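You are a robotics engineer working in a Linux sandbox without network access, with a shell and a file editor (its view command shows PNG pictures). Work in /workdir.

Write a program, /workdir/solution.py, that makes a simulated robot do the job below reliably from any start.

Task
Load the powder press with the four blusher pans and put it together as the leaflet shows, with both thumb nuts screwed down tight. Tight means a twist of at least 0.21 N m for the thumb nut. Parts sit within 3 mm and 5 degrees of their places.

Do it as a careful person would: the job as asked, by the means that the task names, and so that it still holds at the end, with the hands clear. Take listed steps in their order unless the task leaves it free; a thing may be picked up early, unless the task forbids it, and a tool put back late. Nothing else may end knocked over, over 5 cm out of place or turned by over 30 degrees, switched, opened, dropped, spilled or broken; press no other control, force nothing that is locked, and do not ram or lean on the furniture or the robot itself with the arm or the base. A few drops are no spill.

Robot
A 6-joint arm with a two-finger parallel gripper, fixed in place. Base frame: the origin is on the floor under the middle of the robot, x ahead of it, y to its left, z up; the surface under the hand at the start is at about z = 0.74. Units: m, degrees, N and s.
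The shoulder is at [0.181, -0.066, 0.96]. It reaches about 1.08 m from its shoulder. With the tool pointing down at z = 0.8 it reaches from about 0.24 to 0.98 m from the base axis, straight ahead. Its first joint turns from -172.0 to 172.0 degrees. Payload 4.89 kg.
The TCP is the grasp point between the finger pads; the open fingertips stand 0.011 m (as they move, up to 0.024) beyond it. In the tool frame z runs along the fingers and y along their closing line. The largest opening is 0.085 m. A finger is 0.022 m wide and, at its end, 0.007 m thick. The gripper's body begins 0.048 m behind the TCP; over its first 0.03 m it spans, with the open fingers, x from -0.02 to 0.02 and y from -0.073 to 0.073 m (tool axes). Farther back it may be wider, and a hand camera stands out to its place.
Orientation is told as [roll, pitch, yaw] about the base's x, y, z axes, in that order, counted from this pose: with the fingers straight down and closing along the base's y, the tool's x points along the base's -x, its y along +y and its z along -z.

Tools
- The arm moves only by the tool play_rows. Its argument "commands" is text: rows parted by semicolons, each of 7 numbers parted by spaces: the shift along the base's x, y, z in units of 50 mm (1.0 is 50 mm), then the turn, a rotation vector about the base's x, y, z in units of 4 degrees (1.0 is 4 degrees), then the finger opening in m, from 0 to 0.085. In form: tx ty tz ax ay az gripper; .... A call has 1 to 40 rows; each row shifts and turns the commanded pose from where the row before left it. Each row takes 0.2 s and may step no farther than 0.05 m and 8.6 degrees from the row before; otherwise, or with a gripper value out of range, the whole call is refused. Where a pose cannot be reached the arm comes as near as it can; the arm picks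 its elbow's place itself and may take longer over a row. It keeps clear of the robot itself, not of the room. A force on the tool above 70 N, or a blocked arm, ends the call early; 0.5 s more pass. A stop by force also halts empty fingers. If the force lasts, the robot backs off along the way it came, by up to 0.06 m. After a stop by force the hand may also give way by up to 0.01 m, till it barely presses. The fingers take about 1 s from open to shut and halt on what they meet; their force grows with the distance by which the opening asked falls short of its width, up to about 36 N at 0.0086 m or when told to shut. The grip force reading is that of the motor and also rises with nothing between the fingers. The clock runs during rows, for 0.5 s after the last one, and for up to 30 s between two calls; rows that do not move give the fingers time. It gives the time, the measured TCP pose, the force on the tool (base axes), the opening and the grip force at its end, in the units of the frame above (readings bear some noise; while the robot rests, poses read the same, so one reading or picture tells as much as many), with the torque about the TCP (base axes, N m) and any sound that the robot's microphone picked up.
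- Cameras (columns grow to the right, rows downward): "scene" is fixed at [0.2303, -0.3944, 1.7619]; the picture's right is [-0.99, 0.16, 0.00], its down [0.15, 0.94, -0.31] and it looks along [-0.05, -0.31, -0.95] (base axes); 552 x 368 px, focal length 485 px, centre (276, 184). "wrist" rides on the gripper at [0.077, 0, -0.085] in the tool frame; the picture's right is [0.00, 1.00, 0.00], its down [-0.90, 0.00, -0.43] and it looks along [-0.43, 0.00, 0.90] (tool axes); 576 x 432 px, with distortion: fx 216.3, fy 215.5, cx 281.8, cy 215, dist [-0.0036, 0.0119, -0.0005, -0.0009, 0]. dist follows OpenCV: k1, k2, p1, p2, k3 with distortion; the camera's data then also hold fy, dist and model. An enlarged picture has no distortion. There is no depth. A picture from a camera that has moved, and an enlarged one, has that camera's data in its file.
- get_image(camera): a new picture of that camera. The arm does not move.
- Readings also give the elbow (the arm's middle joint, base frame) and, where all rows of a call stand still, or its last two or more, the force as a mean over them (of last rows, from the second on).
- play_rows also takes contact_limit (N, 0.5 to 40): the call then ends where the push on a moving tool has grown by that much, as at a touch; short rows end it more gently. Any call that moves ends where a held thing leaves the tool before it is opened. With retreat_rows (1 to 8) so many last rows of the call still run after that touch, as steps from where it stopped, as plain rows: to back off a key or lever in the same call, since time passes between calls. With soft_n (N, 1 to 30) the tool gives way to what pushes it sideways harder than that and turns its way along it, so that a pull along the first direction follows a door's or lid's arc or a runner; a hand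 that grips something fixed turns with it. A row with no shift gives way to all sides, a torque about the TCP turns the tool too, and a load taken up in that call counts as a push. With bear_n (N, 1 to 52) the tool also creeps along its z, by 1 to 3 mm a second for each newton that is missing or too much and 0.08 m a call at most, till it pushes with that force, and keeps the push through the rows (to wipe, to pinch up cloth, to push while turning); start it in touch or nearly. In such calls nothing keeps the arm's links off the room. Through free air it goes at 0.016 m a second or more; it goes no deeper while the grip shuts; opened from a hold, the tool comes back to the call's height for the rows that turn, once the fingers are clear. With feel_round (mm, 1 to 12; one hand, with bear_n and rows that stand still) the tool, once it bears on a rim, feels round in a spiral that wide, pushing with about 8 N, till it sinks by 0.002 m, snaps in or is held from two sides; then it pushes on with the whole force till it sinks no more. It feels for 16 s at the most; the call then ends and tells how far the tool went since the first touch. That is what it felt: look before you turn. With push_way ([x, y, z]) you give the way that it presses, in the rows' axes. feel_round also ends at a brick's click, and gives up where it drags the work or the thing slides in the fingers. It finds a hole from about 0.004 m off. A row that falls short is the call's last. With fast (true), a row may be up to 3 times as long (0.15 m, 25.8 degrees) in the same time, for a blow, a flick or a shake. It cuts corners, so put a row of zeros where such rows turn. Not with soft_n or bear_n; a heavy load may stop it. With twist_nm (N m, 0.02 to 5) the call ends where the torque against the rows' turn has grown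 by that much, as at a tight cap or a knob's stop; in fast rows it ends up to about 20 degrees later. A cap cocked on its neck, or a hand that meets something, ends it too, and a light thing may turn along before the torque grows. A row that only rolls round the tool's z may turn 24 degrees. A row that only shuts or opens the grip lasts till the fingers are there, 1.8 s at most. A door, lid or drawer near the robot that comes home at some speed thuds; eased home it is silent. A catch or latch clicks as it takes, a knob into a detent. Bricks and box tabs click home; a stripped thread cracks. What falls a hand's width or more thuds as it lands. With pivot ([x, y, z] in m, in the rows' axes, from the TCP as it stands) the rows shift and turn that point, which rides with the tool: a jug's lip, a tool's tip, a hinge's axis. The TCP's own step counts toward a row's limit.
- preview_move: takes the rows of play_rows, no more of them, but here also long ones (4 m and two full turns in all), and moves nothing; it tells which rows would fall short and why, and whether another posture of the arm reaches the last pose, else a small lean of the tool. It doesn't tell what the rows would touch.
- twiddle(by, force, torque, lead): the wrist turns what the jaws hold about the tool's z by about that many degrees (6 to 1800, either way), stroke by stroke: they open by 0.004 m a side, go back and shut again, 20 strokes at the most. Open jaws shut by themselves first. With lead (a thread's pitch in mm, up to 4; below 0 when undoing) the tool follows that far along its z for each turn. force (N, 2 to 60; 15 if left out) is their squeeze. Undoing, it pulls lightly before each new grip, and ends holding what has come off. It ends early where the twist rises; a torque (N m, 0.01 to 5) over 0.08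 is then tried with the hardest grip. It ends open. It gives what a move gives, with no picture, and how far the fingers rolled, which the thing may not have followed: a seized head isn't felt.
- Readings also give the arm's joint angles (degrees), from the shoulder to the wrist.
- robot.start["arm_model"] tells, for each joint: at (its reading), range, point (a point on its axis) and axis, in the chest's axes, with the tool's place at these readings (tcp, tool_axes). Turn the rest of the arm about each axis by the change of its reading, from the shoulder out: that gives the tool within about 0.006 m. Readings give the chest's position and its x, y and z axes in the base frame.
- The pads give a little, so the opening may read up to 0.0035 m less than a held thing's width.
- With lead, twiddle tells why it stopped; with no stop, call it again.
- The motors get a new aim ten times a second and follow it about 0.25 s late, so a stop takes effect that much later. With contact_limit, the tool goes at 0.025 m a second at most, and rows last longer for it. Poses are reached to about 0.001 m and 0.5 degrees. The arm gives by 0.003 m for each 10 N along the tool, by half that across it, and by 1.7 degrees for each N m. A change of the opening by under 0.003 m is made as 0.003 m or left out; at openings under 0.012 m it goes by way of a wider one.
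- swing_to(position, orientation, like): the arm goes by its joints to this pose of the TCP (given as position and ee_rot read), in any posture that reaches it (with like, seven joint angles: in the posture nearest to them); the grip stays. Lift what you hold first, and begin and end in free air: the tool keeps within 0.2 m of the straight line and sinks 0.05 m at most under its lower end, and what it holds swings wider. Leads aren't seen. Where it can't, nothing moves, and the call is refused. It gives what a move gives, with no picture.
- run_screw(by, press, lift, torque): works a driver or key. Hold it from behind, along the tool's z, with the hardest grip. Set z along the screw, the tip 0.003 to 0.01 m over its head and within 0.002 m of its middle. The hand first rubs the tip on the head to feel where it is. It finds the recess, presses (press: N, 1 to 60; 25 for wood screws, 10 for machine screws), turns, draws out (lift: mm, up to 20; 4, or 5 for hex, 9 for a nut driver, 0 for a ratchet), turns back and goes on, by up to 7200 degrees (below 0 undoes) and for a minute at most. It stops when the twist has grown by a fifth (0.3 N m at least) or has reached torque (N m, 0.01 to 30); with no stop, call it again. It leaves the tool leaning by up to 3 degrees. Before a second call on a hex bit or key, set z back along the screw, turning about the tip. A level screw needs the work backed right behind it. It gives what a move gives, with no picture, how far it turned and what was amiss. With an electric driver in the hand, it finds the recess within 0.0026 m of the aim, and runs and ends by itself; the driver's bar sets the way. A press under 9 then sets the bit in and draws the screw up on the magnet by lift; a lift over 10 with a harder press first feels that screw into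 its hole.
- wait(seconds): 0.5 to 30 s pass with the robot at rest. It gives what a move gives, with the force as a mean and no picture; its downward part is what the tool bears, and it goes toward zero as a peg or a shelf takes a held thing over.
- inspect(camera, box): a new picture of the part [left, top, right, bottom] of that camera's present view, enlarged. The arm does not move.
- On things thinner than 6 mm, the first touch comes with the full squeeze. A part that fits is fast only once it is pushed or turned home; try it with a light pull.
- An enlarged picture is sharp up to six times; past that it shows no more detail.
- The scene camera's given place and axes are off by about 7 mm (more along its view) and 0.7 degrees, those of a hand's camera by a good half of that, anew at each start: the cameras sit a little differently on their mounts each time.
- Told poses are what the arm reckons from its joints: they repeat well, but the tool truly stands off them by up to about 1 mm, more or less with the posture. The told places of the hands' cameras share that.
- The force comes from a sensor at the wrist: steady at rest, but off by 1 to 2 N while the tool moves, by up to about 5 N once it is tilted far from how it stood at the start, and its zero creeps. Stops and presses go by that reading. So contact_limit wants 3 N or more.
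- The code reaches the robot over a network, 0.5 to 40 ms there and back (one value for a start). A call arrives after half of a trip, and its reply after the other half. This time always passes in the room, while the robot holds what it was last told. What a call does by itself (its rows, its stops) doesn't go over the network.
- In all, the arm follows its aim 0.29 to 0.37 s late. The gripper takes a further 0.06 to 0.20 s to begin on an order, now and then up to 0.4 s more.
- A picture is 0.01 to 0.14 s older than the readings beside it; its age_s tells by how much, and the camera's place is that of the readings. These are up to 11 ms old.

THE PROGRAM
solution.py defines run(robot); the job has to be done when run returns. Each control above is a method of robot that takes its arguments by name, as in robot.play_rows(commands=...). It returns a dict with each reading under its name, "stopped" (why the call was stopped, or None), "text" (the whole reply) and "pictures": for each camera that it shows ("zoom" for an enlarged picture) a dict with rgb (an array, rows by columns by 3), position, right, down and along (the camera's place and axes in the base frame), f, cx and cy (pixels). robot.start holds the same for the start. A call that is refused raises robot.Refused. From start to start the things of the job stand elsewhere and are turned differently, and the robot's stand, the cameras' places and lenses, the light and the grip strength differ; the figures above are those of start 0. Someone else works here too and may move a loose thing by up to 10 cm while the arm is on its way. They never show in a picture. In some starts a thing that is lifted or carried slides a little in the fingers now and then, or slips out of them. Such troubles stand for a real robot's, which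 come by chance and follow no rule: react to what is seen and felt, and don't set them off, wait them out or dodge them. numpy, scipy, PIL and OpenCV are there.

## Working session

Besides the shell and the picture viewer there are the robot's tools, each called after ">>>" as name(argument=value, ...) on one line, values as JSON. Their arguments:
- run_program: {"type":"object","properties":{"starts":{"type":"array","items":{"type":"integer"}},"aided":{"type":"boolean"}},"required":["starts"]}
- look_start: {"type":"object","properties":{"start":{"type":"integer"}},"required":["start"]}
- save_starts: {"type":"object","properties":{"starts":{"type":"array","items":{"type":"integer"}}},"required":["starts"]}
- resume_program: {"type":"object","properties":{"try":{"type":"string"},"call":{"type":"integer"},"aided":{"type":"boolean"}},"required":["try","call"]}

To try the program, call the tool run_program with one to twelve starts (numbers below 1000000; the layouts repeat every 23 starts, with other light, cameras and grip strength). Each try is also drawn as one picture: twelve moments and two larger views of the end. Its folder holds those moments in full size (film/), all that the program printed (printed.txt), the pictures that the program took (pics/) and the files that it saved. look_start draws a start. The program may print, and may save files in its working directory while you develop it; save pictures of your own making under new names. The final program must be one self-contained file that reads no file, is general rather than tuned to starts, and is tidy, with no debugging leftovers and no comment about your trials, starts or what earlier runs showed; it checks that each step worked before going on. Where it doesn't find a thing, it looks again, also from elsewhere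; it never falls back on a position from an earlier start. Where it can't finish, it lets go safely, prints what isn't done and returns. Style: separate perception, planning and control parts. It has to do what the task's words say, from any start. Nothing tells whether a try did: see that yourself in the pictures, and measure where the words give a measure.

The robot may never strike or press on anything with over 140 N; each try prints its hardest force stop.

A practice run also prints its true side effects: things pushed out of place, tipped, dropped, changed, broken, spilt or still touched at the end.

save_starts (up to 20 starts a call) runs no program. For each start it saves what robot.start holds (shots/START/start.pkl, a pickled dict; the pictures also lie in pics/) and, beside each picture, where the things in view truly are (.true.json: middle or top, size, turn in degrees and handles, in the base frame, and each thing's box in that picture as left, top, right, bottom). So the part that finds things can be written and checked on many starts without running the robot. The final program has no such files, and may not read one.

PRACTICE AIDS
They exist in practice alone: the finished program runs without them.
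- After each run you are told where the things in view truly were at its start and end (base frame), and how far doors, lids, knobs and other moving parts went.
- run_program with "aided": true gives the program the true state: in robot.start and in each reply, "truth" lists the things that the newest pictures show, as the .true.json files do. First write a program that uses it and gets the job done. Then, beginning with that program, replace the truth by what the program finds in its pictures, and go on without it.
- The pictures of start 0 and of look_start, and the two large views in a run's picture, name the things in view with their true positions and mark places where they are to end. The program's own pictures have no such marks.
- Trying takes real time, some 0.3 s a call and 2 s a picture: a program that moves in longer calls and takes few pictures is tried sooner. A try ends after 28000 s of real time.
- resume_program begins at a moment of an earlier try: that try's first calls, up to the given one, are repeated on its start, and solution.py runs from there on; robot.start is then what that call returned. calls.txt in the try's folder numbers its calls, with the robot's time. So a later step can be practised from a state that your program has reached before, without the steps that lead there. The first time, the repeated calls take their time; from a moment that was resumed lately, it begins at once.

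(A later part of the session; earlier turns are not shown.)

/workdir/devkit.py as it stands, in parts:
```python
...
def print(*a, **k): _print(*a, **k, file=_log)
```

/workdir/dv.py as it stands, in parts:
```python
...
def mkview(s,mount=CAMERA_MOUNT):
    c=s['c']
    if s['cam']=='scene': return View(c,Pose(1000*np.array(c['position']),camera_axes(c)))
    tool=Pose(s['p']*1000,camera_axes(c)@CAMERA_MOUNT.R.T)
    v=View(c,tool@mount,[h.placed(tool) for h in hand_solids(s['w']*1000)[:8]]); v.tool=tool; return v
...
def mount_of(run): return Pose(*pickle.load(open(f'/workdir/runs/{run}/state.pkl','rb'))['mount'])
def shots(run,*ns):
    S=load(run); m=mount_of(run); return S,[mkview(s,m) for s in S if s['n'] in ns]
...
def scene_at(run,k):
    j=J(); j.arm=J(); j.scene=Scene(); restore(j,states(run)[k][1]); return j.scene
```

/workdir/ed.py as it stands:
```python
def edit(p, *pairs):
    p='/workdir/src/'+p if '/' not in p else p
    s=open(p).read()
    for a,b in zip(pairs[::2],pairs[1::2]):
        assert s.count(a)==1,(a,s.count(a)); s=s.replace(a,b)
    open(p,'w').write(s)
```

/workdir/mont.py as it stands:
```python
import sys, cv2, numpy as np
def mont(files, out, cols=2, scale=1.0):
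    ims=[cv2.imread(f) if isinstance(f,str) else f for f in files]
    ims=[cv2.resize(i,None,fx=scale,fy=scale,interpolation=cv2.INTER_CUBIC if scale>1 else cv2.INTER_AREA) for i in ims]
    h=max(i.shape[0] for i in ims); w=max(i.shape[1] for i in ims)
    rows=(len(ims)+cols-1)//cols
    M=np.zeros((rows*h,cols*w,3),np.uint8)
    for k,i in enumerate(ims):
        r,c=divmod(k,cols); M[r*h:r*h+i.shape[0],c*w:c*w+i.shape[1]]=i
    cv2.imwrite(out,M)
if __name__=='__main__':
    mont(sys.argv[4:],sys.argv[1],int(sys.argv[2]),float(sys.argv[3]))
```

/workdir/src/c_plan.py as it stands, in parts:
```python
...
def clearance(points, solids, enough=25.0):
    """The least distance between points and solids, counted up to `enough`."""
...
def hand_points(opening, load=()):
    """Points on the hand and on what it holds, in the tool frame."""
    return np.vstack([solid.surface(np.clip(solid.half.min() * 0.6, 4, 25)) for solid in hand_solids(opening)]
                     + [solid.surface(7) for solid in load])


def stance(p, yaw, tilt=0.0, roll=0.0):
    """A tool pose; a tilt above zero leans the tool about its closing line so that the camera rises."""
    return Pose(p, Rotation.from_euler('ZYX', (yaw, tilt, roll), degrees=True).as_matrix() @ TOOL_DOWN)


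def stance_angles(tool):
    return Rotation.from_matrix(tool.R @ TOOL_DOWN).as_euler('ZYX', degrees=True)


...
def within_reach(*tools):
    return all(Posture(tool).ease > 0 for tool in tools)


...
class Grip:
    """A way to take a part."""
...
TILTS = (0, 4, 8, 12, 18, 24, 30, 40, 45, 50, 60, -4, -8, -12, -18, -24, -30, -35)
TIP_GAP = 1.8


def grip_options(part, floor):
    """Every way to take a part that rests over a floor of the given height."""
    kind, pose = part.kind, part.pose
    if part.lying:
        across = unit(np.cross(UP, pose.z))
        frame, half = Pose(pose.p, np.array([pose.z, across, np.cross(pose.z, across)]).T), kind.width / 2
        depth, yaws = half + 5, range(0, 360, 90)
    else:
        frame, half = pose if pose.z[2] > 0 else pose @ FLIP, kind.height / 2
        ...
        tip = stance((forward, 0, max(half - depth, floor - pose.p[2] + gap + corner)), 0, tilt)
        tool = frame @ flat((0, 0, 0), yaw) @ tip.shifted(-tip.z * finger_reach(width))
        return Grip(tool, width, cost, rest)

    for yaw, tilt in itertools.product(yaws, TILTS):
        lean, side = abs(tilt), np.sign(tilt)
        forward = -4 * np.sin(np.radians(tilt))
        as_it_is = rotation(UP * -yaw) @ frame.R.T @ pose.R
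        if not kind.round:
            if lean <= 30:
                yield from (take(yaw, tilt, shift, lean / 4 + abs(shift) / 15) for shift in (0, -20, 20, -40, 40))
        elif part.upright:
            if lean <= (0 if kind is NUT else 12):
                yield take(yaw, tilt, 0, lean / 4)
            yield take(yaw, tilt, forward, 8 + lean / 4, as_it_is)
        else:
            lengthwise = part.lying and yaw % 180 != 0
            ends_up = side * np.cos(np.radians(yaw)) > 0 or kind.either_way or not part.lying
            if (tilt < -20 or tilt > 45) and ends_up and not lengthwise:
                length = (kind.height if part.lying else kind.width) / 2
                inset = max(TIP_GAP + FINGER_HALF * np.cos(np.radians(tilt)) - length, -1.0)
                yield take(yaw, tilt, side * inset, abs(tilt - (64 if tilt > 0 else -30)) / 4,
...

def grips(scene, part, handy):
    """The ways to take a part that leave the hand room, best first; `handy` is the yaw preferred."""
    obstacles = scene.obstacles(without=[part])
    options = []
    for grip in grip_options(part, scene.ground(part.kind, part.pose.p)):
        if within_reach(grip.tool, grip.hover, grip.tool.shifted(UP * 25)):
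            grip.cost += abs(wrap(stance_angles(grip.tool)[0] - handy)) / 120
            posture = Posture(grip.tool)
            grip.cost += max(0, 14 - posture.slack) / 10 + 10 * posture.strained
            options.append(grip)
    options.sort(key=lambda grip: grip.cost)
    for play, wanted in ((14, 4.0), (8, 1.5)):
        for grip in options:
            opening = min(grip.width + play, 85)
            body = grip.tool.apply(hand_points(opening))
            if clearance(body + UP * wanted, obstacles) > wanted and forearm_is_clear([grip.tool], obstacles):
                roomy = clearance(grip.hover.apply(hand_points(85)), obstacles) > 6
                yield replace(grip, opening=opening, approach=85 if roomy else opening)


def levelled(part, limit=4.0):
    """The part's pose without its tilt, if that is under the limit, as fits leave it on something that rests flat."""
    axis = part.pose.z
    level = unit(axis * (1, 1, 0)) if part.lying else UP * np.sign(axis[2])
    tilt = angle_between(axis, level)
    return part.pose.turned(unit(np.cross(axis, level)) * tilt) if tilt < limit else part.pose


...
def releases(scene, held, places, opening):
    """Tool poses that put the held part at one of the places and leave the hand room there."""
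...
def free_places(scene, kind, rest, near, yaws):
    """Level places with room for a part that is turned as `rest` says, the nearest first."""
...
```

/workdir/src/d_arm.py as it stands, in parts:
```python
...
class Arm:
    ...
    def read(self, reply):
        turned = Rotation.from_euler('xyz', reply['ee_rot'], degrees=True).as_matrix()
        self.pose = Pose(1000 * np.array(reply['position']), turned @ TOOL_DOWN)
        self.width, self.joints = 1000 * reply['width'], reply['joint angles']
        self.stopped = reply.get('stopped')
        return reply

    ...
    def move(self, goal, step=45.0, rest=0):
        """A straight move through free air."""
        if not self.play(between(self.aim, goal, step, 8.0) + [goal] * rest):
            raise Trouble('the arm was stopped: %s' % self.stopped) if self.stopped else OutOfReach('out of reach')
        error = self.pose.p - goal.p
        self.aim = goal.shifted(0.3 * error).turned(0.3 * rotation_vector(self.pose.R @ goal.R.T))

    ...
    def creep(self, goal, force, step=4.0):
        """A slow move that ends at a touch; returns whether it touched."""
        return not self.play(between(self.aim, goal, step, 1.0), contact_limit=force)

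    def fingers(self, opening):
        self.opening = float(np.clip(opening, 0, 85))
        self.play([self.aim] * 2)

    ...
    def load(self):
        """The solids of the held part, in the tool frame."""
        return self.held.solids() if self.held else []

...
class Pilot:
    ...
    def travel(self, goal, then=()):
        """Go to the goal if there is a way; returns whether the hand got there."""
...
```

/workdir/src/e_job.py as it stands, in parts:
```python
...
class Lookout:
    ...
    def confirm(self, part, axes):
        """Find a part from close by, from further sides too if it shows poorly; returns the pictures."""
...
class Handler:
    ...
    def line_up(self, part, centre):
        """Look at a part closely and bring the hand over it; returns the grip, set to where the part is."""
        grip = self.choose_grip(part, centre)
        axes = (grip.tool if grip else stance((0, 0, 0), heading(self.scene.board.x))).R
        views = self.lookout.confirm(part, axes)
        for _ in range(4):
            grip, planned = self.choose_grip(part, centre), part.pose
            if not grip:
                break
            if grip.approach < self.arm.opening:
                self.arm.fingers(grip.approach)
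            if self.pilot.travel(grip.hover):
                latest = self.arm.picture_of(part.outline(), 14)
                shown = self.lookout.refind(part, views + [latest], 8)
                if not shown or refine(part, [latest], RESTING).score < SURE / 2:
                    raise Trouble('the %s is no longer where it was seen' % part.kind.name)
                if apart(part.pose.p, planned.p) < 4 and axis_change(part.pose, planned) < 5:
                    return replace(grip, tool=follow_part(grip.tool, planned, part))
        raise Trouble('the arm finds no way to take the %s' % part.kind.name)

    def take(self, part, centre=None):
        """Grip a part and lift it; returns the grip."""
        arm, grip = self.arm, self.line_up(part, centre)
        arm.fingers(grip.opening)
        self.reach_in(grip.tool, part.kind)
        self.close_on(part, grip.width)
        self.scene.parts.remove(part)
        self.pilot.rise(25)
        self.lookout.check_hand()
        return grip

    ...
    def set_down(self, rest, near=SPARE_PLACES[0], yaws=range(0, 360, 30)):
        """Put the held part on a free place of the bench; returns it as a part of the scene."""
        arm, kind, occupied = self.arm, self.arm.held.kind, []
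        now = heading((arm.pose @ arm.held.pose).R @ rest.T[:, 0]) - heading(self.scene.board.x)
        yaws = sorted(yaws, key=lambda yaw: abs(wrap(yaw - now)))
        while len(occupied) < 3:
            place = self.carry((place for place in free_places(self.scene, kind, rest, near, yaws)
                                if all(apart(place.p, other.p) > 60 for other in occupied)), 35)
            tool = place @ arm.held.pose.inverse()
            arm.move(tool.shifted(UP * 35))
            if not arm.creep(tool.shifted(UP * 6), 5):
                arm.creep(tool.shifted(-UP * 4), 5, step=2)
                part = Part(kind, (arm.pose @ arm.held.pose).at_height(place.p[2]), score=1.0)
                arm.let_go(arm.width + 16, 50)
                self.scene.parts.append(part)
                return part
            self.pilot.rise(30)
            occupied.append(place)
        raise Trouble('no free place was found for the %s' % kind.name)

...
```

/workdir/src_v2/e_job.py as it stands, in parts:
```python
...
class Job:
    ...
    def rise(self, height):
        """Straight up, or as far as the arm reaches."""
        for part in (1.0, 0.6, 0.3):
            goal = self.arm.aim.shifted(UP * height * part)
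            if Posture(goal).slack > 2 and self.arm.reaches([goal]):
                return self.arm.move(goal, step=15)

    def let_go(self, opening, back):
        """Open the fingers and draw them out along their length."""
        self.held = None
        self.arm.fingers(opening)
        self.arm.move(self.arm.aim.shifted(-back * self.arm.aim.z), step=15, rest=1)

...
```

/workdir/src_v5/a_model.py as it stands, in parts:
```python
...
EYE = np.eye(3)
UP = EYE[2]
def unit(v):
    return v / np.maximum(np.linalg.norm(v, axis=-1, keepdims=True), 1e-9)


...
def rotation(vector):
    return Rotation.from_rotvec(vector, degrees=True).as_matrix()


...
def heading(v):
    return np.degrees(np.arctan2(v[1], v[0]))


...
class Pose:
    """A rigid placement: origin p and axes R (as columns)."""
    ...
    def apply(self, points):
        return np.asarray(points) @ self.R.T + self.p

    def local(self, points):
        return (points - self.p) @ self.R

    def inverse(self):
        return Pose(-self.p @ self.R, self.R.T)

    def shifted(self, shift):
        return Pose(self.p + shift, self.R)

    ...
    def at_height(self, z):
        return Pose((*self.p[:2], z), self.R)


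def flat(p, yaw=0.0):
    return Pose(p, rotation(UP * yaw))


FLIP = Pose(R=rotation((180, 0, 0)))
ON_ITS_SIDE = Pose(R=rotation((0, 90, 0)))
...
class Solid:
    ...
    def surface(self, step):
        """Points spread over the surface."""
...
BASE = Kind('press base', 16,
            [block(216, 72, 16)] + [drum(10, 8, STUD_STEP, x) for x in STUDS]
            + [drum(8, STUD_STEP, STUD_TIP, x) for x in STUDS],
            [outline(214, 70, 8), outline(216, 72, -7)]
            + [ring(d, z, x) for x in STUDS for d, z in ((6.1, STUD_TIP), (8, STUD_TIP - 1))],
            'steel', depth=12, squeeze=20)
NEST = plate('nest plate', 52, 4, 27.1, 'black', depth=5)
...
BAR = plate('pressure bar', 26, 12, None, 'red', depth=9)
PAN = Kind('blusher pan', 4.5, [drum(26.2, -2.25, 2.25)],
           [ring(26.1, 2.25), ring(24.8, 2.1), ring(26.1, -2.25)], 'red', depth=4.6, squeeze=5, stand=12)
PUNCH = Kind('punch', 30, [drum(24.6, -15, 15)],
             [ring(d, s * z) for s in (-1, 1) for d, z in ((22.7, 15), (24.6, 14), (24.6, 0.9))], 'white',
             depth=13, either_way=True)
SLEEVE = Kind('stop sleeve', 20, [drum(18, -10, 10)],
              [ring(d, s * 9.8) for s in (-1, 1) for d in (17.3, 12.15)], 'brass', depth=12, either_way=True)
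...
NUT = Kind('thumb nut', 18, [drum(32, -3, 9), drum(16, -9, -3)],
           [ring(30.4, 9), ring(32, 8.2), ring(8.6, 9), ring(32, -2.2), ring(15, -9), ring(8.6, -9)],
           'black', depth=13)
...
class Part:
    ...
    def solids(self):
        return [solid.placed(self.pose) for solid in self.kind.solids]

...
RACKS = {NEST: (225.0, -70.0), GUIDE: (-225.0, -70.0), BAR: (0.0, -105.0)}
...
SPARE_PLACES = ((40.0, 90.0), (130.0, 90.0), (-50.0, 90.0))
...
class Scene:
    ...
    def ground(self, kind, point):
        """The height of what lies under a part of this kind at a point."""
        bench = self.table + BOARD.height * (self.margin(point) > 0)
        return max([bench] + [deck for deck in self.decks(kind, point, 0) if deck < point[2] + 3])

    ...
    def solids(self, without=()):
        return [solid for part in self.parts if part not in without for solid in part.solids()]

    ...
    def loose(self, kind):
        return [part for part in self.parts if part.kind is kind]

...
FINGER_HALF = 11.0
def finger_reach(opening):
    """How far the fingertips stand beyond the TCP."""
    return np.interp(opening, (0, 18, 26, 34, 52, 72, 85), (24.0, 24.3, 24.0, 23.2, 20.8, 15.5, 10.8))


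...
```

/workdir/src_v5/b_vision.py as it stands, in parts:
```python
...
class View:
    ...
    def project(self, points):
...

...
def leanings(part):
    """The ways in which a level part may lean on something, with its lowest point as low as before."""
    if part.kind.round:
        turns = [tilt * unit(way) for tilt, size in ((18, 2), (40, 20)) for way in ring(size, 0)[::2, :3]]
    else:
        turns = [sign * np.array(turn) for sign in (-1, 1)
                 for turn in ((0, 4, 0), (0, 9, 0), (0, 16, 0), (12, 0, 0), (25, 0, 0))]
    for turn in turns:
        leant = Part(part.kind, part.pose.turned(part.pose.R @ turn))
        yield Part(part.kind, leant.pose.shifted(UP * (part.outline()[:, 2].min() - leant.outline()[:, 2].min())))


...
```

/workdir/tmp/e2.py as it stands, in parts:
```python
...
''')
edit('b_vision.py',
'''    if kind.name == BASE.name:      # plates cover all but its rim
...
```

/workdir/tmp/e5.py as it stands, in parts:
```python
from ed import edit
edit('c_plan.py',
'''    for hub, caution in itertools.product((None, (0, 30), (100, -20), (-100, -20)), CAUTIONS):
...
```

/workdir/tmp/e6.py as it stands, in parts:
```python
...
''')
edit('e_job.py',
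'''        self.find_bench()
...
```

>>> run_program(starts=[143,163,188,211,256], aided=true)

```text
start 143: the program ran to its end; ended at 11 s after 15 calls; force stops 0; side effects: none; picture: runs/030_start143/film.png
truly, at the start (base frame, m): press base middle [0.112, -0.63, 0.788], turned -106.0 degrees; nest plate middle [0.355, -0.807, 0.761], turned 180.0 degrees; guide plate middle [-0.095, -0.807, 0.765], turned 180.0 degrees; pressure bar middle [0.13, -0.842, 0.765], turned 180.0 degrees; blusher pan middle [0.43, -0.732, 0.764], turned 180.0 degrees; punch middle [-0.205, -0.634, 0.764], turned -9.0 degrees; blusher pan middle [0.378, -0.732, 0.764], turned 180.0 degrees; punch middle [-0.282, -0.667, 0.755], turned -89.0 degrees; blusher pan middle [0.326, -0.732, 0.764], turned 180.0 degrees; punch middle [-0.067, -0.698, 0.764], turned -83.0 degrees; blusher pan middle [0.274, -0.732, 0.764], turned 180.0 degrees; punch middle [-0.074, -0.748, 0.764], turned -10.0 degrees; stop sleeve middle [0.238, -0.619, 0.759], turned 114.0 degrees; thick washer middle [0.338, -0.657, 0.763], turned 180.0 degrees; stop sleeve middle [-0.103, -0.611, 0.759], turned 180.0 degrees; thick washer middle [-0.078, -0.657, 0.763], turned 180.0 degrees
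truly, at the end (base frame, m): press base middle [0.112, -0.63, 0.788], turned -106.0 degrees; nest plate middle [0.355, -0.807, 0.761], turned 180.0 degrees; guide plate middle [-0.095, -0.807, 0.765], turned 180.0 degrees; pressure bar middle [0.13, -0.842, 0.765], turned 180.0 degrees; blusher pan middle [0.43, -0.732, 0.764], turned 180.0 degrees; punch middle [-0.205, -0.634, 0.764], turned -9.0 degrees; blusher pan middle [0.378, -0.732, 0.764], turned 180.0 degrees; punch middle [-0.282, -0.667, 0.755], turned -89.0 degrees; blusher pan middle [0.326, -0.732, 0.764], turned 180.0 degrees; punch middle [-0.067, -0.698, 0.764], turned -83.0 degrees; blusher pan middle [0.274, -0.732, 0.764], turned 180.0 degrees; punch middle [-0.074, -0.748, 0.764], turned -10.0 degrees; stop sleeve middle [0.238, -0.619, 0.759], turned 114.0 degrees; thick washer middle [0.338, -0.657, 0.763], turned 180.0 degrees; stop sleeve middle [-0.103, -0.611, 0.759], turned 180.0 degrees; thick washer middle [-0.078, -0.657, 0.763], turned 180.0 degrees
start [-129.5, 50.3, 0.0, 10.3, 240.8, -90.0, 50.4] True
after [-94.9, 16.9, 0.0, 79.2, 96.1, 89.8, -4.7] False None [ 142. -623. 1083.]
True [-130.   20.  334.] -104.4 -14 -14.1
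True [131.  20. 334.] -83.8 6 6.4
  z 1050 r 380 stop at swing -109 lean -18 model headroom -47 the arm would meet the robot's body 
  z 1050 r 460 stop at swing -115 lean -6 model headroom -46 the arm would meet the robot's body 
  z 1050 r 560 stop at swing -118 lean 8 model headroom -36 the arm would meet the robot's body 
  z 1050 r 660 stop at swing -109 lean 22 model headroom -8 the arm would meet the robot's body 
  z 1050 r 740 stop at swing -114 lean 34 model headroom -6 the arm would meet the robot's body 
  z 800 r 400 stop at swing -111 lean 10 model headroom -25 the arm would meet the robot's body 
  z 800 r 520 stop at swing -110 lean 23 model headroom -9 the arm would meet the robot's body 
  z 800 r 640 stop at swing -116 lean 34 model headroom -8 the arm would meet the robot's body 
  z 800 r 760 stop at swing -126 lean 48 model headroom -3 the arm would meet the robot's body

start 163: the program ran to its end; ended at 9 s after 15 calls; force stops 0; side effects: none; picture: runs/030_start163/film.png
truly, at the start (base frame, m): press base middle [0.23, -0.757, 0.789], turned 180.0 degrees; nest plate middle [0.455, -0.857, 0.761], turned 180.0 degrees; guide plate middle [0.005, -0.857, 0.765], turned 180.0 degrees; pressure bar middle [0.23, -0.892, 0.765], turned 180.0 degrees; blusher pan middle [0.53, -0.782, 0.764], turned 180.0 degrees; punch middle [-0.119, -0.664, 0.764], turned 100.0 degrees; blusher pan middle [0.478, -0.782, 0.764], turned 180.0 degrees; punch middle [-0.026, -0.656, 0.764], turned 65.0 degrees; blusher pan middle [0.426, -0.782, 0.764], turned 180.0 degrees; punch middle [0.034, -0.782, 0.764], turned 180.0 degrees; blusher pan middle [0.374, -0.782, 0.764], turned 180.0 degrees; punch middle [0.242, -0.68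, 0.764], turned -116.0 degrees; stop sleeve middle [0.564, -0.687, 0.759], turned 7.0 degrees; thick washer middle [0.438, -0.707, 0.763], turned 180.0 degrees; stop sleeve middle [0.292, -0.658, 0.759], turned -177.0 degrees; thick washer middle [0.022, -0.707, 0.763], turned 180.0 degrees
truly, at the end (base frame, m): press base middle [0.23, -0.757, 0.789], turned 180.0 degrees; nest plate middle [0.455, -0.857, 0.761], turned 180.0 degrees; guide plate middle [0.005, -0.857, 0.765], turned 180.0 degrees; pressure bar middle [0.23, -0.892, 0.765], turned 180.0 degrees; blusher pan middle [0.53, -0.782, 0.764], turned 180.0 degrees; punch middle [-0.119, -0.664, 0.764], turned 100.0 degrees; blusher pan middle [0.478, -0.782, 0.764], turned 180.0 degrees; punch middle [-0.026, -0.656, 0.764], turned 65.0 degrees; blusher pan middle [0.426, -0.782, 0.764], turned 180.0 degrees; punch middle [0.034, -0.782, 0.764], turned 180.0 degrees; blusher pan middle [0.374, -0.782, 0.764], turned 180.0 degrees; punch middle [0.242, -0.68, 0.764], turned -116.0 degrees; stop sleeve middle [0.564, -0.687, 0.759], turned 7.0 degrees; thick washer middle [0.438, -0.707, 0.763], turned 180.0 degrees; stop sleeve middle [0.292, -0.658, 0.759], turned -177.0 degrees; thick washer middle [0.022, -0.707, 0.763], turned 180.0 degrees
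start [-127.9, 49.0, 0.0, 13.1, 242.1, -90.0, 52.2] True
after [-85.4, 26.0, 0.0, 65.7, 91.7, 90.0, 4.8] False None [ 248. -665. 1089.]
True [-131.   21.  335.] -95.7 -6 -6.0
True [131.  21. 334.] -76.7 13 13.1
  z 1050 r 380 stop at swing -107 lean -18 model headroom -36 the arm would meet the robot's body 
  z 1050 r 460 stop at swing -116 lean -6 model headroom -48 the arm would meet the robot's body 
  z 1050 r 560 stop at swing -116 lean 8 model headroom -34 the arm would meet the robot's body 
  z 1050 r 660 stop at swing -110 lean 22 model headroom -12 the arm would meet the robot's body 
  z 1050 r 740 stop at swing -115 lean 34 model headroom -8 the arm would meet the robot's body 
  z 800 r 400 stop at swing -109 lean 10 model headroom -19 the arm would meet the robot's body 
  z 800 r 520 stop at swing -111 lean 23 model headroom -11 the arm would meet the robot's body 
  z 800 r 640 stop at swing -117 lean 34 model headroom -9 the arm would meet the robot's body 
  z 800 r 760 stop at swing -127 lean 48 model headroom -4 the arm would meet the robot's body

start 188: the program ran to its end; ended at 7 s after 15 calls; force stops 0; side effects: none; picture: runs/030_start188/film.png
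truly, at the start (base frame, m): press base middle [0.19, -0.646, 0.788], turned -101.0 degrees; nest plate middle [0.405, -0.807, 0.761], turned 180.0 degrees; guide plate middle [-0.045, -0.807, 0.765], turned 180.0 degrees; pressure bar middle [0.18, -0.842, 0.765], turned 180.0 degrees; blusher pan middle [0.48, -0.732, 0.764], turned -180.0 degrees; punch middle [-0.067, -0.54, 0.755], turned -81.0 degrees; blusher pan middle [0.428, -0.732, 0.764], turned 180.0 degrees; punch middle [-0.135, -0.569, 0.752], turned -179.0 degrees; blusher pan middle [0.376, -0.732, 0.764], turned 180.0 degrees; punch middle [0.087, -0.731, 0.764], turned 20.0 degrees; blusher pan middle [0.324, -0.732, 0.764], turned 180.0 degrees; punch middle [0.085, -0.679, 0.764], turned -36.0 degrees; stop sleeve middle [0.409, -0.541, 0.75], turned 114.0 degrees; thick washer middle [0.388, -0.657, 0.763], turned 180.0 degrees; stop sleeve middle [-0.139, -0.717, 0.759], turned -46.0 degrees; thick washer middle [-0.028, -0.657, 0.763], turned 180.0 degrees
truly, at the end (base frame, m): press base middle [0.19, -0.646, 0.788], turned -101.0 degrees; nest plate middle [0.405, -0.807, 0.761], turned 180.0 degrees; guide plate middle [-0.045, -0.807, 0.765], turned 180.0 degrees; pressure bar middle [0.18, -0.842, 0.765], turned 180.0 degrees; blusher pan middle [0.48, -0.732, 0.764], turned -180.0 degrees; punch middle [-0.067, -0.54, 0.755], turned -81.0 degrees; blusher pan middle [0.428, -0.732, 0.764], turned 180.0 degrees; punch middle [-0.135, -0.569, 0.752], turned -179.0 degrees; blusher pan middle [0.376, -0.732, 0.764], turned 180.0 degrees; punch middle [0.087, -0.731, 0.764], turned 20.0 degrees; blusher pan middle [0.324, -0.732, 0.764], turned 180.0 degrees; punch middle [0.085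, -0.679, 0.764], turned -36.0 degrees; stop sleeve middle [0.409, -0.541, 0.75], turned 114.0 degrees; thick washer middle [0.388, -0.657, 0.763], turned 180.0 degrees; stop sleeve middle [-0.139, -0.717, 0.759], turned -46.0 degrees; thick washer middle [-0.028, -0.657, 0.763], turned 180.0 degrees
start [-113.4, 9.2, 0.0, 92.5, 101.7, 90.0, -113.4] False
after [-113.4, 9.2, 0.0, 92.5, 101.7, 90.0, -113.4] False None [ -36. -559. 1058.]
True [-130.   20.  334.] -101.7 -12 -12.2
True [130.  20. 334.] -81.7 8 7.8
  z 1050 r 380 stop at swing -107 lean -18 model headroom -27 the arm would meet the robot's body 
  z 1050 r 460 stop at swing -115 lean -6 model headroom -47 the arm would meet the robot's body 
  z 1050 r 560 stop at swing -115 lean 8 model headroom -33 the arm would meet the robot's body 
  z 1050 r 660 stop at swing -110 lean 22 model headroom -10 the arm would meet the robot's body 
  z 1050 r 740 stop at swing -115 lean 34 model headroom -7 the arm would meet the robot's body 
  z 800 r 400 stop at swing -109 lean 10 model headroom -15 the arm would meet the robot's body 
  z 800 r 520 stop at swing -110 lean 23 model headroom -10 the arm would meet the robot's body 
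  z 800 r 640 stop at swing -116 lean 34 model headroom -9 the arm would meet the robot's body 
  z 800 r 760 stop at swing -126 lean 48 model headroom -3 the arm would meet the robot's body

start 211: the program ran to its end; ended at 7 s after 15 calls; force stops 0; side effects: none; picture: runs/030_start211/film.png
truly, at the start (base frame, m): press base middle [0.19, -0.646, 0.788], turned -101.0 degrees; nest plate middle [0.405, -0.807, 0.761], turned 180.0 degrees; guide plate middle [-0.045, -0.807, 0.765], turned 180.0 degrees; pressure bar middle [0.18, -0.842, 0.765], turned 180.0 degrees; blusher pan middle [0.48, -0.732, 0.764], turned -180.0 degrees; punch middle [-0.067, -0.54, 0.755], turned -81.0 degrees; blusher pan middle [0.428, -0.732, 0.764], turned 180.0 degrees; punch middle [-0.135, -0.569, 0.752], turned -179.0 degrees; blusher pan middle [0.376, -0.732, 0.764], turned 180.0 degrees; punch middle [0.087, -0.731, 0.764], turned 20.0 degrees; blusher pan middle [0.324, -0.732, 0.764], turned 180.0 degrees; punch middle [0.085, -0.679, 0.764], turned -36.0 degrees; stop sleeve middle [0.409, -0.541, 0.75], turned 114.0 degrees; thick washer middle [0.388, -0.657, 0.763], turned 180.0 degrees; stop sleeve middle [-0.139, -0.717, 0.759], turned -46.0 degrees; thick washer middle [-0.028, -0.657, 0.763], turned 180.0 degrees
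truly, at the end (base frame, m): press base middle [0.19, -0.646, 0.788], turned -101.0 degrees; nest plate middle [0.405, -0.807, 0.761], turned 180.0 degrees; guide plate middle [-0.045, -0.807, 0.765], turned 180.0 degrees; pressure bar middle [0.18, -0.842, 0.765], turned 180.0 degrees; blusher pan middle [0.48, -0.732, 0.764], turned -180.0 degrees; punch middle [-0.067, -0.54, 0.755], turned -81.0 degrees; blusher pan middle [0.428, -0.732, 0.764], turned 180.0 degrees; punch middle [-0.135, -0.569, 0.752], turned -179.0 degrees; blusher pan middle [0.376, -0.732, 0.764], turned 180.0 degrees; punch middle [0.087, -0.731, 0.764], turned 20.0 degrees; blusher pan middle [0.324, -0.732, 0.764], turned 180.0 degrees; punch middle [0.085, -0.679, 0.764], turned -36.0 degrees; stop sleeve middle [0.409, -0.541, 0.75], turned 114.0 degrees; thick washer middle [0.388, -0.657, 0.763], turned 180.0 degrees; stop sleeve middle [-0.139, -0.717, 0.759], turned -46.0 degrees; thick washer middle [-0.028, -0.657, 0.763], turned 180.0 degrees
start [-113.9, -0.9, 0.0, 111.6, 110.6, 90.1, -113.9] False
after [-113.9, -0.9, 0.0, 111.6, 110.6, 90.1, -113.9] False None [  -4. -474. 1005.]
True [-131.   21.  334.] -101.3 -11 -11.4
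True [130.  21. 335.] -80.7 9 9.1
  z 1050 r 380 stop at swing -106 lean -18 model headroom -22 the arm would meet the robot's body 
  z 1050 r 460 stop at swing -115 lean -6 model headroom -47 the arm would meet the robot's body 
  z 1050 r 560 stop at swing -115 lean 8 model headroom -32 the arm would meet the robot's body 
  z 1050 r 660 stop at swing -110 lean 22 model headroom -9 the arm would meet the robot's body 
  z 1050 r 740 stop at swing -114 lean 34 model headroom -6 the arm would meet the robot's body 
  z 800 r 400 stop at swing -108 lean 10 model headroom -14 the arm would meet the robot's body 
  z 800 r 520 stop at swing -110 lean 23 model headroom -9 the arm would meet the robot's body 
  z 800 r 640 stop at swing -116 lean 34 model headroom -9 the arm would meet the robot's body 
  z 800 r 760 stop at swing -126 lean 48 model headroom -3 the arm would meet the robot's body

start 256: the program ran to its end; ended at 7 s after 14 calls; force stops 0; side effects: none; picture: runs/030_start256/film.png
truly, at the start (base frame, m): press base middle [0.408, 0.592, 0.789], turned -45.0 degrees; nest plate middle [0.32, 0.822, 0.761], turned -45.0 degrees; guide plate middle [0.638, 0.503, 0.765], turned -45.0 degrees; pressure bar middle [0.503, 0.687, 0.765], turned -45.0 degrees; blusher pan middle [0.214, 0.822, 0.764], turned -45.0 degrees; punch middle [0.566, 0.329, 0.764], turned -173.0 degrees; blusher pan middle [0.25, 0.785, 0.764], turned -45.0 degrees; punch middle [0.696, 0.288, 0.755], turned -123.0 degrees; blusher pan middle [0.287, 0.748, 0.764], turned -45.0 degrees; punch middle [0.476, 0.459, 0.764], turned -2.0 degrees; blusher pan middle [0.324, 0.711, 0.764], turned -45.0 degrees; punch middle [0.528, 0.508, 0.764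], turned -45.0 degrees; stop sleeve middle [0.144, 0.887, 0.75], turned -15.0 degrees; thick washer middle [0.226, 0.704, 0.763], turned -45.0 degrees; stop sleeve middle [0.458, 0.306, 0.75], turned 133.0 degrees; thick washer middle [0.52, 0.409, 0.763], turned -45.0 degrees
truly, at the end (base frame, m): press base middle [0.408, 0.592, 0.789], turned -45.0 degrees; nest plate middle [0.32, 0.822, 0.761], turned -45.0 degrees; guide plate middle [0.638, 0.503, 0.765], turned -45.0 degrees; pressure bar middle [0.503, 0.687, 0.765], turned -45.0 degrees; blusher pan middle [0.214, 0.822, 0.764], turned -45.0 degrees; punch middle [0.566, 0.329, 0.764], turned -173.0 degrees; blusher pan middle [0.25, 0.785, 0.764], turned -45.0 degrees; punch middle [0.696, 0.288, 0.755], turned -123.0 degrees; blusher pan middle [0.287, 0.748, 0.764], turned -45.0 degrees; punch middle [0.476, 0.459, 0.764], turned -2.0 degrees; blusher pan middle [0.324, 0.711, 0.764], turned -45.0 degrees; punch middle [0.528, 0.508, 0.764], turned -45.0 degrees; stop sleeve middle [0.144, 0.887, 0.75], turned -15.0 degrees; thick washer middle [0.226, 0.704, 0.763], turned -45.0 degrees; stop sleeve middle [0.458, 0.306, 0.75], turned 133.0 degrees; thick washer middle [0.52, 0.409, 0.763], turned -45.0 degrees
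start [104.0, 20.6, 0.0, 87.1, 107.7, 90.0, 103.9] False
after [104.0, 20.6, 0.0, 87.1, 107.7, 90.0, 103.9] False None [-220.  573.  996.]
True [-131.   20.  334.] 36.9 -9 -8.8
True [130.  20. 334.] 58.4 13 12.7
  z 1050 r 380 stop at swing 50 lean -18 model headroom -3 the arm would meet the robot's body LEAD
  z 1050 r 460 stop at swing 102 lean -6 model headroom -4 the arm would meet the robot's body 
  z 1050 r 560 stop at swing 126 lean 8 model headroom -82 the arm would meet the robot's body 
  z 1050 r 660 stop at swing 128 lean 22 model headroom -68 the arm would meet the robot's body 
  z 1050 r 740 stop at swing 126 lean 34 model headroom -56 the arm would meet the robot's body 
  z 800 r 400 stop at swing 126 lean 10 model headroom -80 the arm would meet the robot's body 
  z 800 r 520 stop at swing 128 lean 23 model headroom -67 the arm would meet the robot's body 
  z 800 r 640 stop at swing 127 lean 34 model headroom -56 the arm would meet the robot's body 
  z 800 r 760 stop at swing 126 lean 48 model headroom -42 the arm would meet the robot's body
```

```bash
cd /workdir; cat faults.py; cat pk.py; python3 - <<'EOF'
import pickle
S=pickle.load(open('/workdir/runs/026_start139/shots.pkl','rb')); print([(s['n'],s['tag']) for s in S if 655<s['n']<672])
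EOF
python3 pk.py 026_start139 1 1.2 667
```

```text
# ---- injected troubles (development only)
P_DROP, P_CATCH, P_WEDGE, P_RIM = 0.06, 0.3, 0.2, 0.08
RNG = [None]; COUNT = dict(drop=0)
def tweak(job): RNG[0] = np.random.default_rng(int(R_[0].start['pictures']['scene']['rgb'].astype(int).sum()) + 1)
def fault(w): say('@@ FAULT', w); NOTES.append('@' + w)
_travel = Pilot.travel
def travel(self, goal, then=()):
    arm, rng = self.arm, RNG[0]
    if arm.held and arm.held.kind is not BASE and apart(arm.aim.p, goal.p) > 30 and COUNT['drop'] < 3 and rng.random() < P_DROP:
        path = self.route(goal, then)
        if path:
            poses = along([arm.aim, *path], 20, 8); cut = rng.integers(1, len(poses) + 1)
            arm.play(poses[:cut]); COUNT['drop'] += 1
            fault('drop %s at %s' % (arm.held.kind.name, self.scene.press.pose.local((arm.pose @ arm.held.pose).p).round()))
            arm.opening = min(arm.width + 6, 85); arm.play((poses[cut:cut + 5] + [poses[-1]] * 0) or [arm.aim]); arm.fingers(arm.opening); arm.lose_grip()
    return _travel(self, goal, then)
Pilot.travel = travel
_lower = Job.lower_plate; SEEN = set()
def lower_plate(self, centre):
    global NUDGES
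    arm, kind, r, keep = self.arm, self.arm.held.kind, RNG[0].random(), NUDGES
    first = kind not in SEEN; SEEN.add(kind)
    if first and r < P_WEDGE and kind is not BAR:
        fault('wedge ' + kind.name); place = self.plate_seatings(centre)[0]
        place = place @ flat((88, 0, 0), 0.55) @ Pose((-88, 0, 0)); sh = STUD_STEP + kind.height / 2 - centre[2]
        arm.creep(place.shifted(UP * (sh + 4)) @ arm.held.pose.inverse(), 6); arm.creep(place.shifted(UP * (sh - 7)) @ arm.held.pose.inverse(), 6)
        self.lookout.check_hand(); return
    if first and r < P_WEDGE + P_CATCH:
        fault('catch ' + kind.name); NUDGES = ((0.9, 1.1),) + NUDGES
    try: _lower(self, centre)
    finally: NUDGES = keep
Job.lower_plate = lower_plate
_insert = Job.insert
def insert(self, centre):
    arm, kind = self.arm, self.arm.held.kind
    if kind is not NUT and RNG[0].random() < P_RIM:
        entry = entry_height(kind, centre); a = RNG[0].uniform(0, 6.28); off = {PAN: 2.2, PUNCH: 2.5, SLEEVE: 4, WASHER: 3}[kind] * np.array([np.cos(a), np.sin(a), 0])
        fault('rim ' + kind.name); place = self.handler.carry(seatings(self.scene.press, arm.held, centre), entry + 14)
        arm.creep(place.shifted(off + UP * (entry - 1)) @ arm.held.pose.inverse(), 4); return
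    _insert(self, centre)
Job.insert = insert
# pk.py run cols scale n1 n2 ... : montage of the shots with these call numbers (a-b for a range)
import pickle, sys, cv2
from mont import mont
S=pickle.load(open(f'runs/{sys.argv[1]}/shots.pkl','rb')); sel=[]
for t in sys.argv[4:]:
    a,_,b=t.partition('-'); sel+=[s for s in S if int(a)<=s['n']<=int(b or a)]
ims=[]
for s in sel:
    im=s['c']['rgb'][...,::-1].copy(); cv2.putText(im,str(s['n']),(5,25),0,.8,(255,0,0),2); ims.append(im)
mont(ims,'tmp/a.png',int(sys.argv[2]),float(sys.argv[3])); print([s['n'] for s in sel])
[(658, 'search'), (659, 'search'), (660, 'search'), (661, 'search'), (662, 'search'), (663, 'search'), (664, 'search'), (667, 'take')]
[667]
```

View /workdir/tmp/a.png

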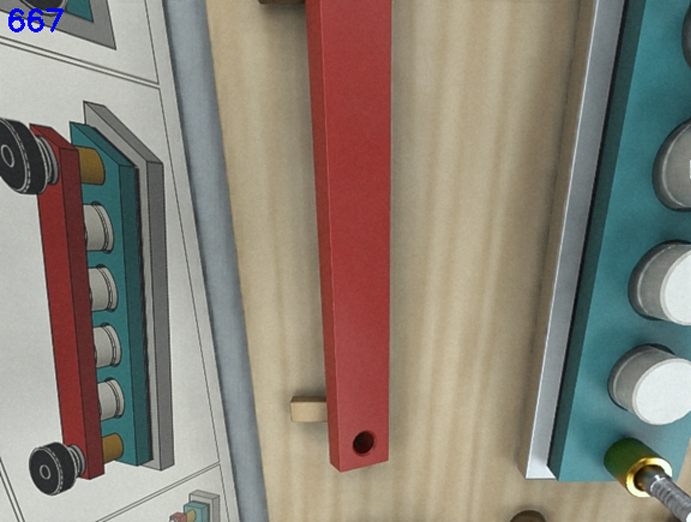

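```bash
cd /workdir; cat > tmp/e7.py <<'EOF'
from ed import edit
s=open('/workdir/src/c_plan.py').read()
old=s[s.index('def grip_options(part, floor):'):s.index('def grips(scene, part, handy):')]
edit('c_plan.py', old,
'''def level_frame(p, axis):
    """A frame whose x lies along the axis and whose y is level."""
    across = unit(np.cross(UP, axis))
    return Pose(p, np.array([axis, across, np.cross(axis, across)]).T)


def pinch(part, floor, frame, tilt, forward, height, width):
    """The tool pose with the fingertips at this place in the frame, or just clear of the floor if that is higher."""
    gap = (TIP_GAP if part.kind.height > 6 else 0.2) + FINGER_HALF * abs(np.sin(np.radians(tilt)))
    tip = stance((forward, 0, max(height, floor + gap - part.pose.p[2])), 0, tilt)
    return frame @ tip.shifted(-tip.z * finger_reach(width))


def plate_grips(part, floor):
    """Every way to take a plate or the base: square to its faces or, if it leans sideways, with level fingers."""
    kind, square = part.kind, part.pose if part.pose.z[2] > 0 else part.pose @ FLIP
    level = level_frame(square.p, square.x)
    roll = heading((square.y @ level.R)[1:])
    sin, cos = abs(np.sin(np.radians(roll))), np.cos(np.radians(roll))
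    ways = [(square, kind.height / 2 - kind.depth, kind.width, 0, None)] if abs(roll) < 35 else []
    if abs(roll) > 4 and kind in RACKS:
        height = kind.width / 2 - kind.depth if abs(roll) > 75 else -abs(kind.width * sin - kind.height * cos) / 2 - 4
        rest = rotation((np.clip(roll, -FALLS_FLAT, FALLS_FLAT) - roll, 0, 0)) @ level.R.T @ part.pose.R
        ways.append((level, height, kind.width * cos + kind.height * sin, 10, rest))
    for frame, height, width, cost, rest in ways:
        for yaw, tilt, shift in itertools.product((0, 180), TILTS, (0, -20, 20, -40, 40)):
            if abs(tilt) <= 30:
                tool = pinch(part, floor, frame @ flat((0, 0, 0), yaw), tilt, shift, height, width)
                yield Grip(tool, width, cost + abs(tilt) / 4 + abs(shift) / 15, rest)


def round_grips(part, floor):
    """Every way to take a round part: to put it straight in, to stand it up, or to bring it to a better place."""
    kind, pose = part.kind, part.pose
    if part.lying:
        frame, height, yaws = level_frame(pose.p, pose.z), -5, range(0, 360, 90)
    else:
        frame, yaws = pose if pose.z[2] > 0 else pose @ FLIP, range(0, 360, 15)
        height = kind.height / 2 - kind.depth if part.upright else -5

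    def take(yaw, tilt, forward, cost, rest=None, width=kind.width):
        return Grip(pinch(part, floor, frame @ flat((0, 0, 0), yaw), tilt, forward, height, width), width, cost, rest)

    for yaw, tilt in itertools.product(yaws, TILTS):
        lean, side = abs(tilt), np.sign(tilt)
        forward = -4 * np.sin(np.radians(tilt))
        as_it_is = rotation(UP * -yaw) @ frame.R.T @ pose.R
        if part.upright:
            if lean <= (0 if kind is NUT else 12):
                yield take(yaw, tilt, 0, lean / 4)
            yield take(yaw, tilt, forward, 8 + lean / 4, as_it_is)
        else:
            lengthwise = part.lying and yaw % 180 != 0
            ends_up = side * np.cos(np.radians(yaw)) > 0 or kind.either_way or not part.lying
            if (tilt < -20 or tilt > 45) and ends_up and not lengthwise:
                length = (kind.height if part.lying else kind.width) / 2
                inset = max(TIP_GAP + FINGER_HALF * np.cos(np.radians(tilt)) - length, -1.0)
                yield take(yaw, tilt, side * inset, abs(tilt - (64 if tilt > 0 else -30)) / 4,
                           rotation((0, -90 * side, 0)) @ as_it_is)
            if part.lying:
                yield take(yaw, tilt, forward, 20 + lean / 4, as_it_is, kind.height if lengthwise else kind.width)


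''',
'''TIP_GAP = 1.8
''','''TIP_GAP = 1.8
FALLS_FLAT = 52.0   # the steepest lean from which a plate that is let go falls on its face
''',
'''    for grip in grip_options(part, scene.ground(part.kind, part.pose.p)):
''','''    for grip in (round_grips if part.kind.round else plate_grips)(part, scene.ground(part.kind, part.pose.p)):
''')
edit('b_vision.py',
'''(12, 0, 0), (25, 0, 0))]''','''(12, 0, 0), (25, 0, 0), (42, 0, 0), (90, 0, 0))]''')
edit('e_job.py',
'''                arm.let_go(arm.width + 16, 50)
                self.scene.parts.append(part)
''','''                if not kind.round:
                    part.pose = flat(part.pose.p, heading(part.pose.x)).at_height(
                        self.scene.ground(kind, place.p) + kind.height / 2)
                arm.let_go(arm.width + 16, 50)
                self.scene.parts.append(part)
''')
EOF
cp -r src src_v6; PYTHONPATH=. python3 tmp/e7.py; awk 'length>120' src/*.py
cat > t23.py <<'EOF'
from dv import *
sc=scene_at('026_start139',12); bar=sc.loose(BAR)[0]
old={}; exec(''.join(open(f).read() for f in sorted(glob.glob('src_v6/[a-c]_*.py'))),old)
# the new grip lists equal the old ones for parts that rest level
for kind in (BAR,NEST,BASE,PAN,PUNCH,SLEEVE,NUT):
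    for R in ((EYE,FLIP.R,ON_ITS_SIDE.R) if kind.round else (EYE,FLIP.R)):
        a=list((round_grips if kind.round else plate_grips)(Part(kind,Pose((0,0,10),R)),0))
        ok=next(k for k in old.values() if getattr(k,'name',0)==kind.name); b=list(old['grip_options'](old['Part'](ok,old['Pose']((0,0,10),R)),0))
        same=len(a)==len(b) and all(np.allclose(x.tool.p,y.tool.p) and np.allclose(x.tool.R,y.tool.R) and abs(x.cost-y.cost)<1e-9 for x,y in zip(a,b))
        if not same: print(kind.name,'differs',len(a),len(b))
for roll,y,z in ((-26,-822,760.5),(26,-862,760.5),(90,-790,762),(-90,-790,762),(45,-775,762.5)):
    bar.pose=Pose((330,y,z),rotation((roll,0,0)))
    for g in itertools.islice(grips(sc,bar,0),2):
        held=Part(BAR,g.tool.inverse()@bar.pose); sc.parts.remove(bar)
        t=next(releases(sc,held,free_places(sc,BAR,g.rest,SPARE_PLACES[0],range(0,360,30)),g.width+8),None) if g.rest is not None else None
        sc.parts.append(bar)
        print(roll,g.tool.p,stance_angles(g.tool),round(g.width,1),g.opening,g.cost,'release',t and (sc.board.local(t.p),stance_angles(t)))
EOF
python3 t23.py
```

```text
press base differs 130 130
-26 [ 330.   -822.    779.93] [0. 0. 0.] 28.6 42.62909896524727 10.0 release (array([ 30.  , 165.  ,  26.02]), array([-0.21,  0.  , -0.  ]))
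-26 [ 331.66 -822.    779.87] [0. 4. 0.] 28.6 42.62909896524727 11.0 release (array([ 31.66, 165.  ,  25.96]), array([-0.21,  4.  , -0.  ]))
90 [ 330.  -790.   790.2] [0. 0. 0.] 12.0 26.000000000000007 10.0 release (array([ 30.  , 182.36,  31.66]), array([ -0.21,   0.  , -38.  ]))
90 [ 331.69 -790.    790.14] [0. 4. 0.] 12.0 26.000000000000007 11.0 release (array([ 31.69, 182.33,  31.61]), array([ -2.67,   3.15, -38.07]))
-90 [ 330.  -790.   790.2] [0. 0. 0.] 12.0 26.000000000000007 10.0 release (array([ 30.  , 182.36,  31.66]), array([179.79,   0.  ,  38.  ]))
-90 [ 331.69 -790.    790.14] [0. 4. 0.] 12.0 26.000000000000007 11.0 release (array([ 28.31, 182.33,  31.61]), array([-177.74,    3.15,   38.07]))
```

```bash
cd /workdir; cat > tmp/e8.py <<'EOF'
from ed import edit
edit('c_plan.py',
'''def levelled(part, limit=4.0):
''','''def shoves(scene, part):
    """Ways for shut fingers to slide a hemmed-in plate lengthwise to where it can be taken, the shortest first.

    Each gives the tool's first and last pose and the plate's new one. The plate may rub along what it leans on.
    """
    obstacles, body, pose = scene.obstacles(without=[part]), hand_points(0), part.pose
    shape, floor = part.solids()[0].surface(6) + 2 * UP, scene.ground(part.kind, pose.p)
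    rubbing = min(clearance(shape, obstacles), 0) - 2
    for distance, sign in itertools.product(range(50, 301, 25), (-1, 1)):
        way, end = sign * unit(pose.x * (1, 1, 0)), pose.p - sign * pose.x * part.kind.length / 2
        moved, steps = Part(part.kind, pose.shifted(way * distance)), np.outer(np.arange(0, distance + 11, 10), way)
        if (abs(scene.ground(part.kind, moved.pose.p) - floor) > 1
                or clearance(np.vstack([shape + step for step in steps]), obstacles) < rubbing
                or not any(grips(scene, moved, 0, without=[part]))):
            continue
        for turn, aside in itertools.product((90, -90), (0, 5, -5)):
            spot = end - 18 * way + aside * np.cross(UP, way)
            first = stance(spot, heading(way) + turn).at_height(max(end[2] - 4, floor + 0.8) + finger_reach(0))
            last = first.shifted(way * (distance + 10))
            swept = np.vstack([first.apply(body) + step + 1.5 * UP for step in steps])
            if within_reach(first, last) and clearance(swept, obstacles) > 1.5:
                yield first, last, moved.pose


def levelled(part, limit=4.0):
''',
'''def grips(scene, part, handy):
''','''def grips(scene, part, handy, without=()):
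''',
'''    obstacles = scene.obstacles(without=[part])
    options = []
''','''    obstacles = scene.obstacles(without=[part, *without])
    options = []
''')
edit('e_job.py',
'''            if not grip:
                break
            if grip.approach''','''            if not grip:
                if part.kind not in RACKS or not self.shove(part):
                    break
                views = self.lookout.confirm(part, axes)
                continue
            if grip.approach''',
'''    def take(self, part, centre=None):
''','''    def shove(self, part):
        """Slide a plate that the fingers can't get round to a freer place; returns whether there was a way to."""
        arm = self.arm
        arm.fingers(0)
        for first, last, moved in itertools.islice(shoves(self.scene, part), 12):
            if self.pilot.travel(first.shifted(UP * 50), [first, last]):
                if not arm.creep(first, 5):
                    arm.creep(last, 10)
                    part.pose = moved.shifted((arm.pose.p - last.p) * (1, 1, 0))
                    arm.move(arm.aim.shifted(5 * unit(first.p - last.p)))
                self.pilot.rise(50)
                return True
        return False

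    def take(self, part, centre=None):
''')
EOF
PYTHONPATH=. python3 tmp/e8.py; awk 'length>120' src/*.py
cat > t24.py <<'EOF'
from dv import *
sc=scene_at('026_start139',12); bar=sc.loose(BAR)[0]
for roll,y,z in ((26,-862,760.5),(0,-872,755),(45,-760,762.5),(0,-757,755),(0,-772,755),(0,-780,755),(0,-790,755),(0,-650,755),(90,-752,762),(-45,-655,762.5)):
    bar.pose=Pose((330,y,z),rotation((roll,0,0))); t=time.time()
    g=next(grips(sc,bar,0),None); s=None if g else next(shoves(sc,bar),None)
    print(roll,y,'grip' if g else s and (sc.board.local(s[0].p),stance_angles(s[0]),sc.board.local(s[2].p)),round(time.time()-t,1))
EOF
python3 t24.py
```

```text
26 -862 None 4.9
0 -872 None 3.3
45 -760 (array([118.05, -22.59,  38.35]), array([-90.,   0.,   0.]), array([-99.95, -23.39,  18.35])) 2.7
0 -757 (array([118.04, -19.59,  30.85]), array([-90.,   0.,   0.]), array([-99.96, -20.39,  10.85])) 2.8
0 -772 None 0.9
0 -780 grip 0.3
0 -790 grip 0.1
0 -650 (array([-118.35,   86.54,   30.85]), array([-90.,   0.,   0.]), array([99.64, 87.34, 10.85])) 3.2
90 -752 (array([118.04, -19.59,  37.85]), array([-90.,   0.,   0.]), array([-74.98, -15.3 ,  17.85])) 1.6
-45 -655 None 1.8
```

```bash
cd /workdir; cat > t25.py <<'EOF'
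from dv import *
S=load('026_start139'); m=mount_of('026_start139'); ims=[]
cands=[s for s in S if s['cam']=='wrist']
wide=next(s for s in cands if s['w']>.08 and s['c']['f']<230)
held=[s for s in cands if .02<s['w']<.03]; held=min(held,key=lambda s:s['c']['f'])
for s in (wide,held):
    v=mkview(s,m); im=cv2.resize(v.rgb.astype(np.uint8)[...,::-1],None,fx=1.4,fy=1.4).copy(); im=np.clip(255*(im/255.)**.55,0,255).astype(np.uint8)
    w=s['w']*1000; tip=finger_reach(w); print(w,s['c']['f'])
    for x,col in ((5,(0,255,0)),(11,(0,200,255))):
        prof=[(0,0),(8,0),(8,18),(17,18),(17,37),(33,37),(33,60),(min(50,75-w/2),60),(min(50,75-w/2),90)]
        for sg in (-1,1):
            P=v.project(v.tool.apply([(x,sg*(w/2+a),tip-b) for a,b in prof]))*1.4
            cv2.polylines(im,[P.astype(np.int32)],False,col,1,cv2.LINE_AA)
    ims.append(im)
cv2.imwrite('tmp/a.png',np.hstack(ims))
EOF
python3 t25.py
```

```text
85.1 218.8
25.9 250.9
```

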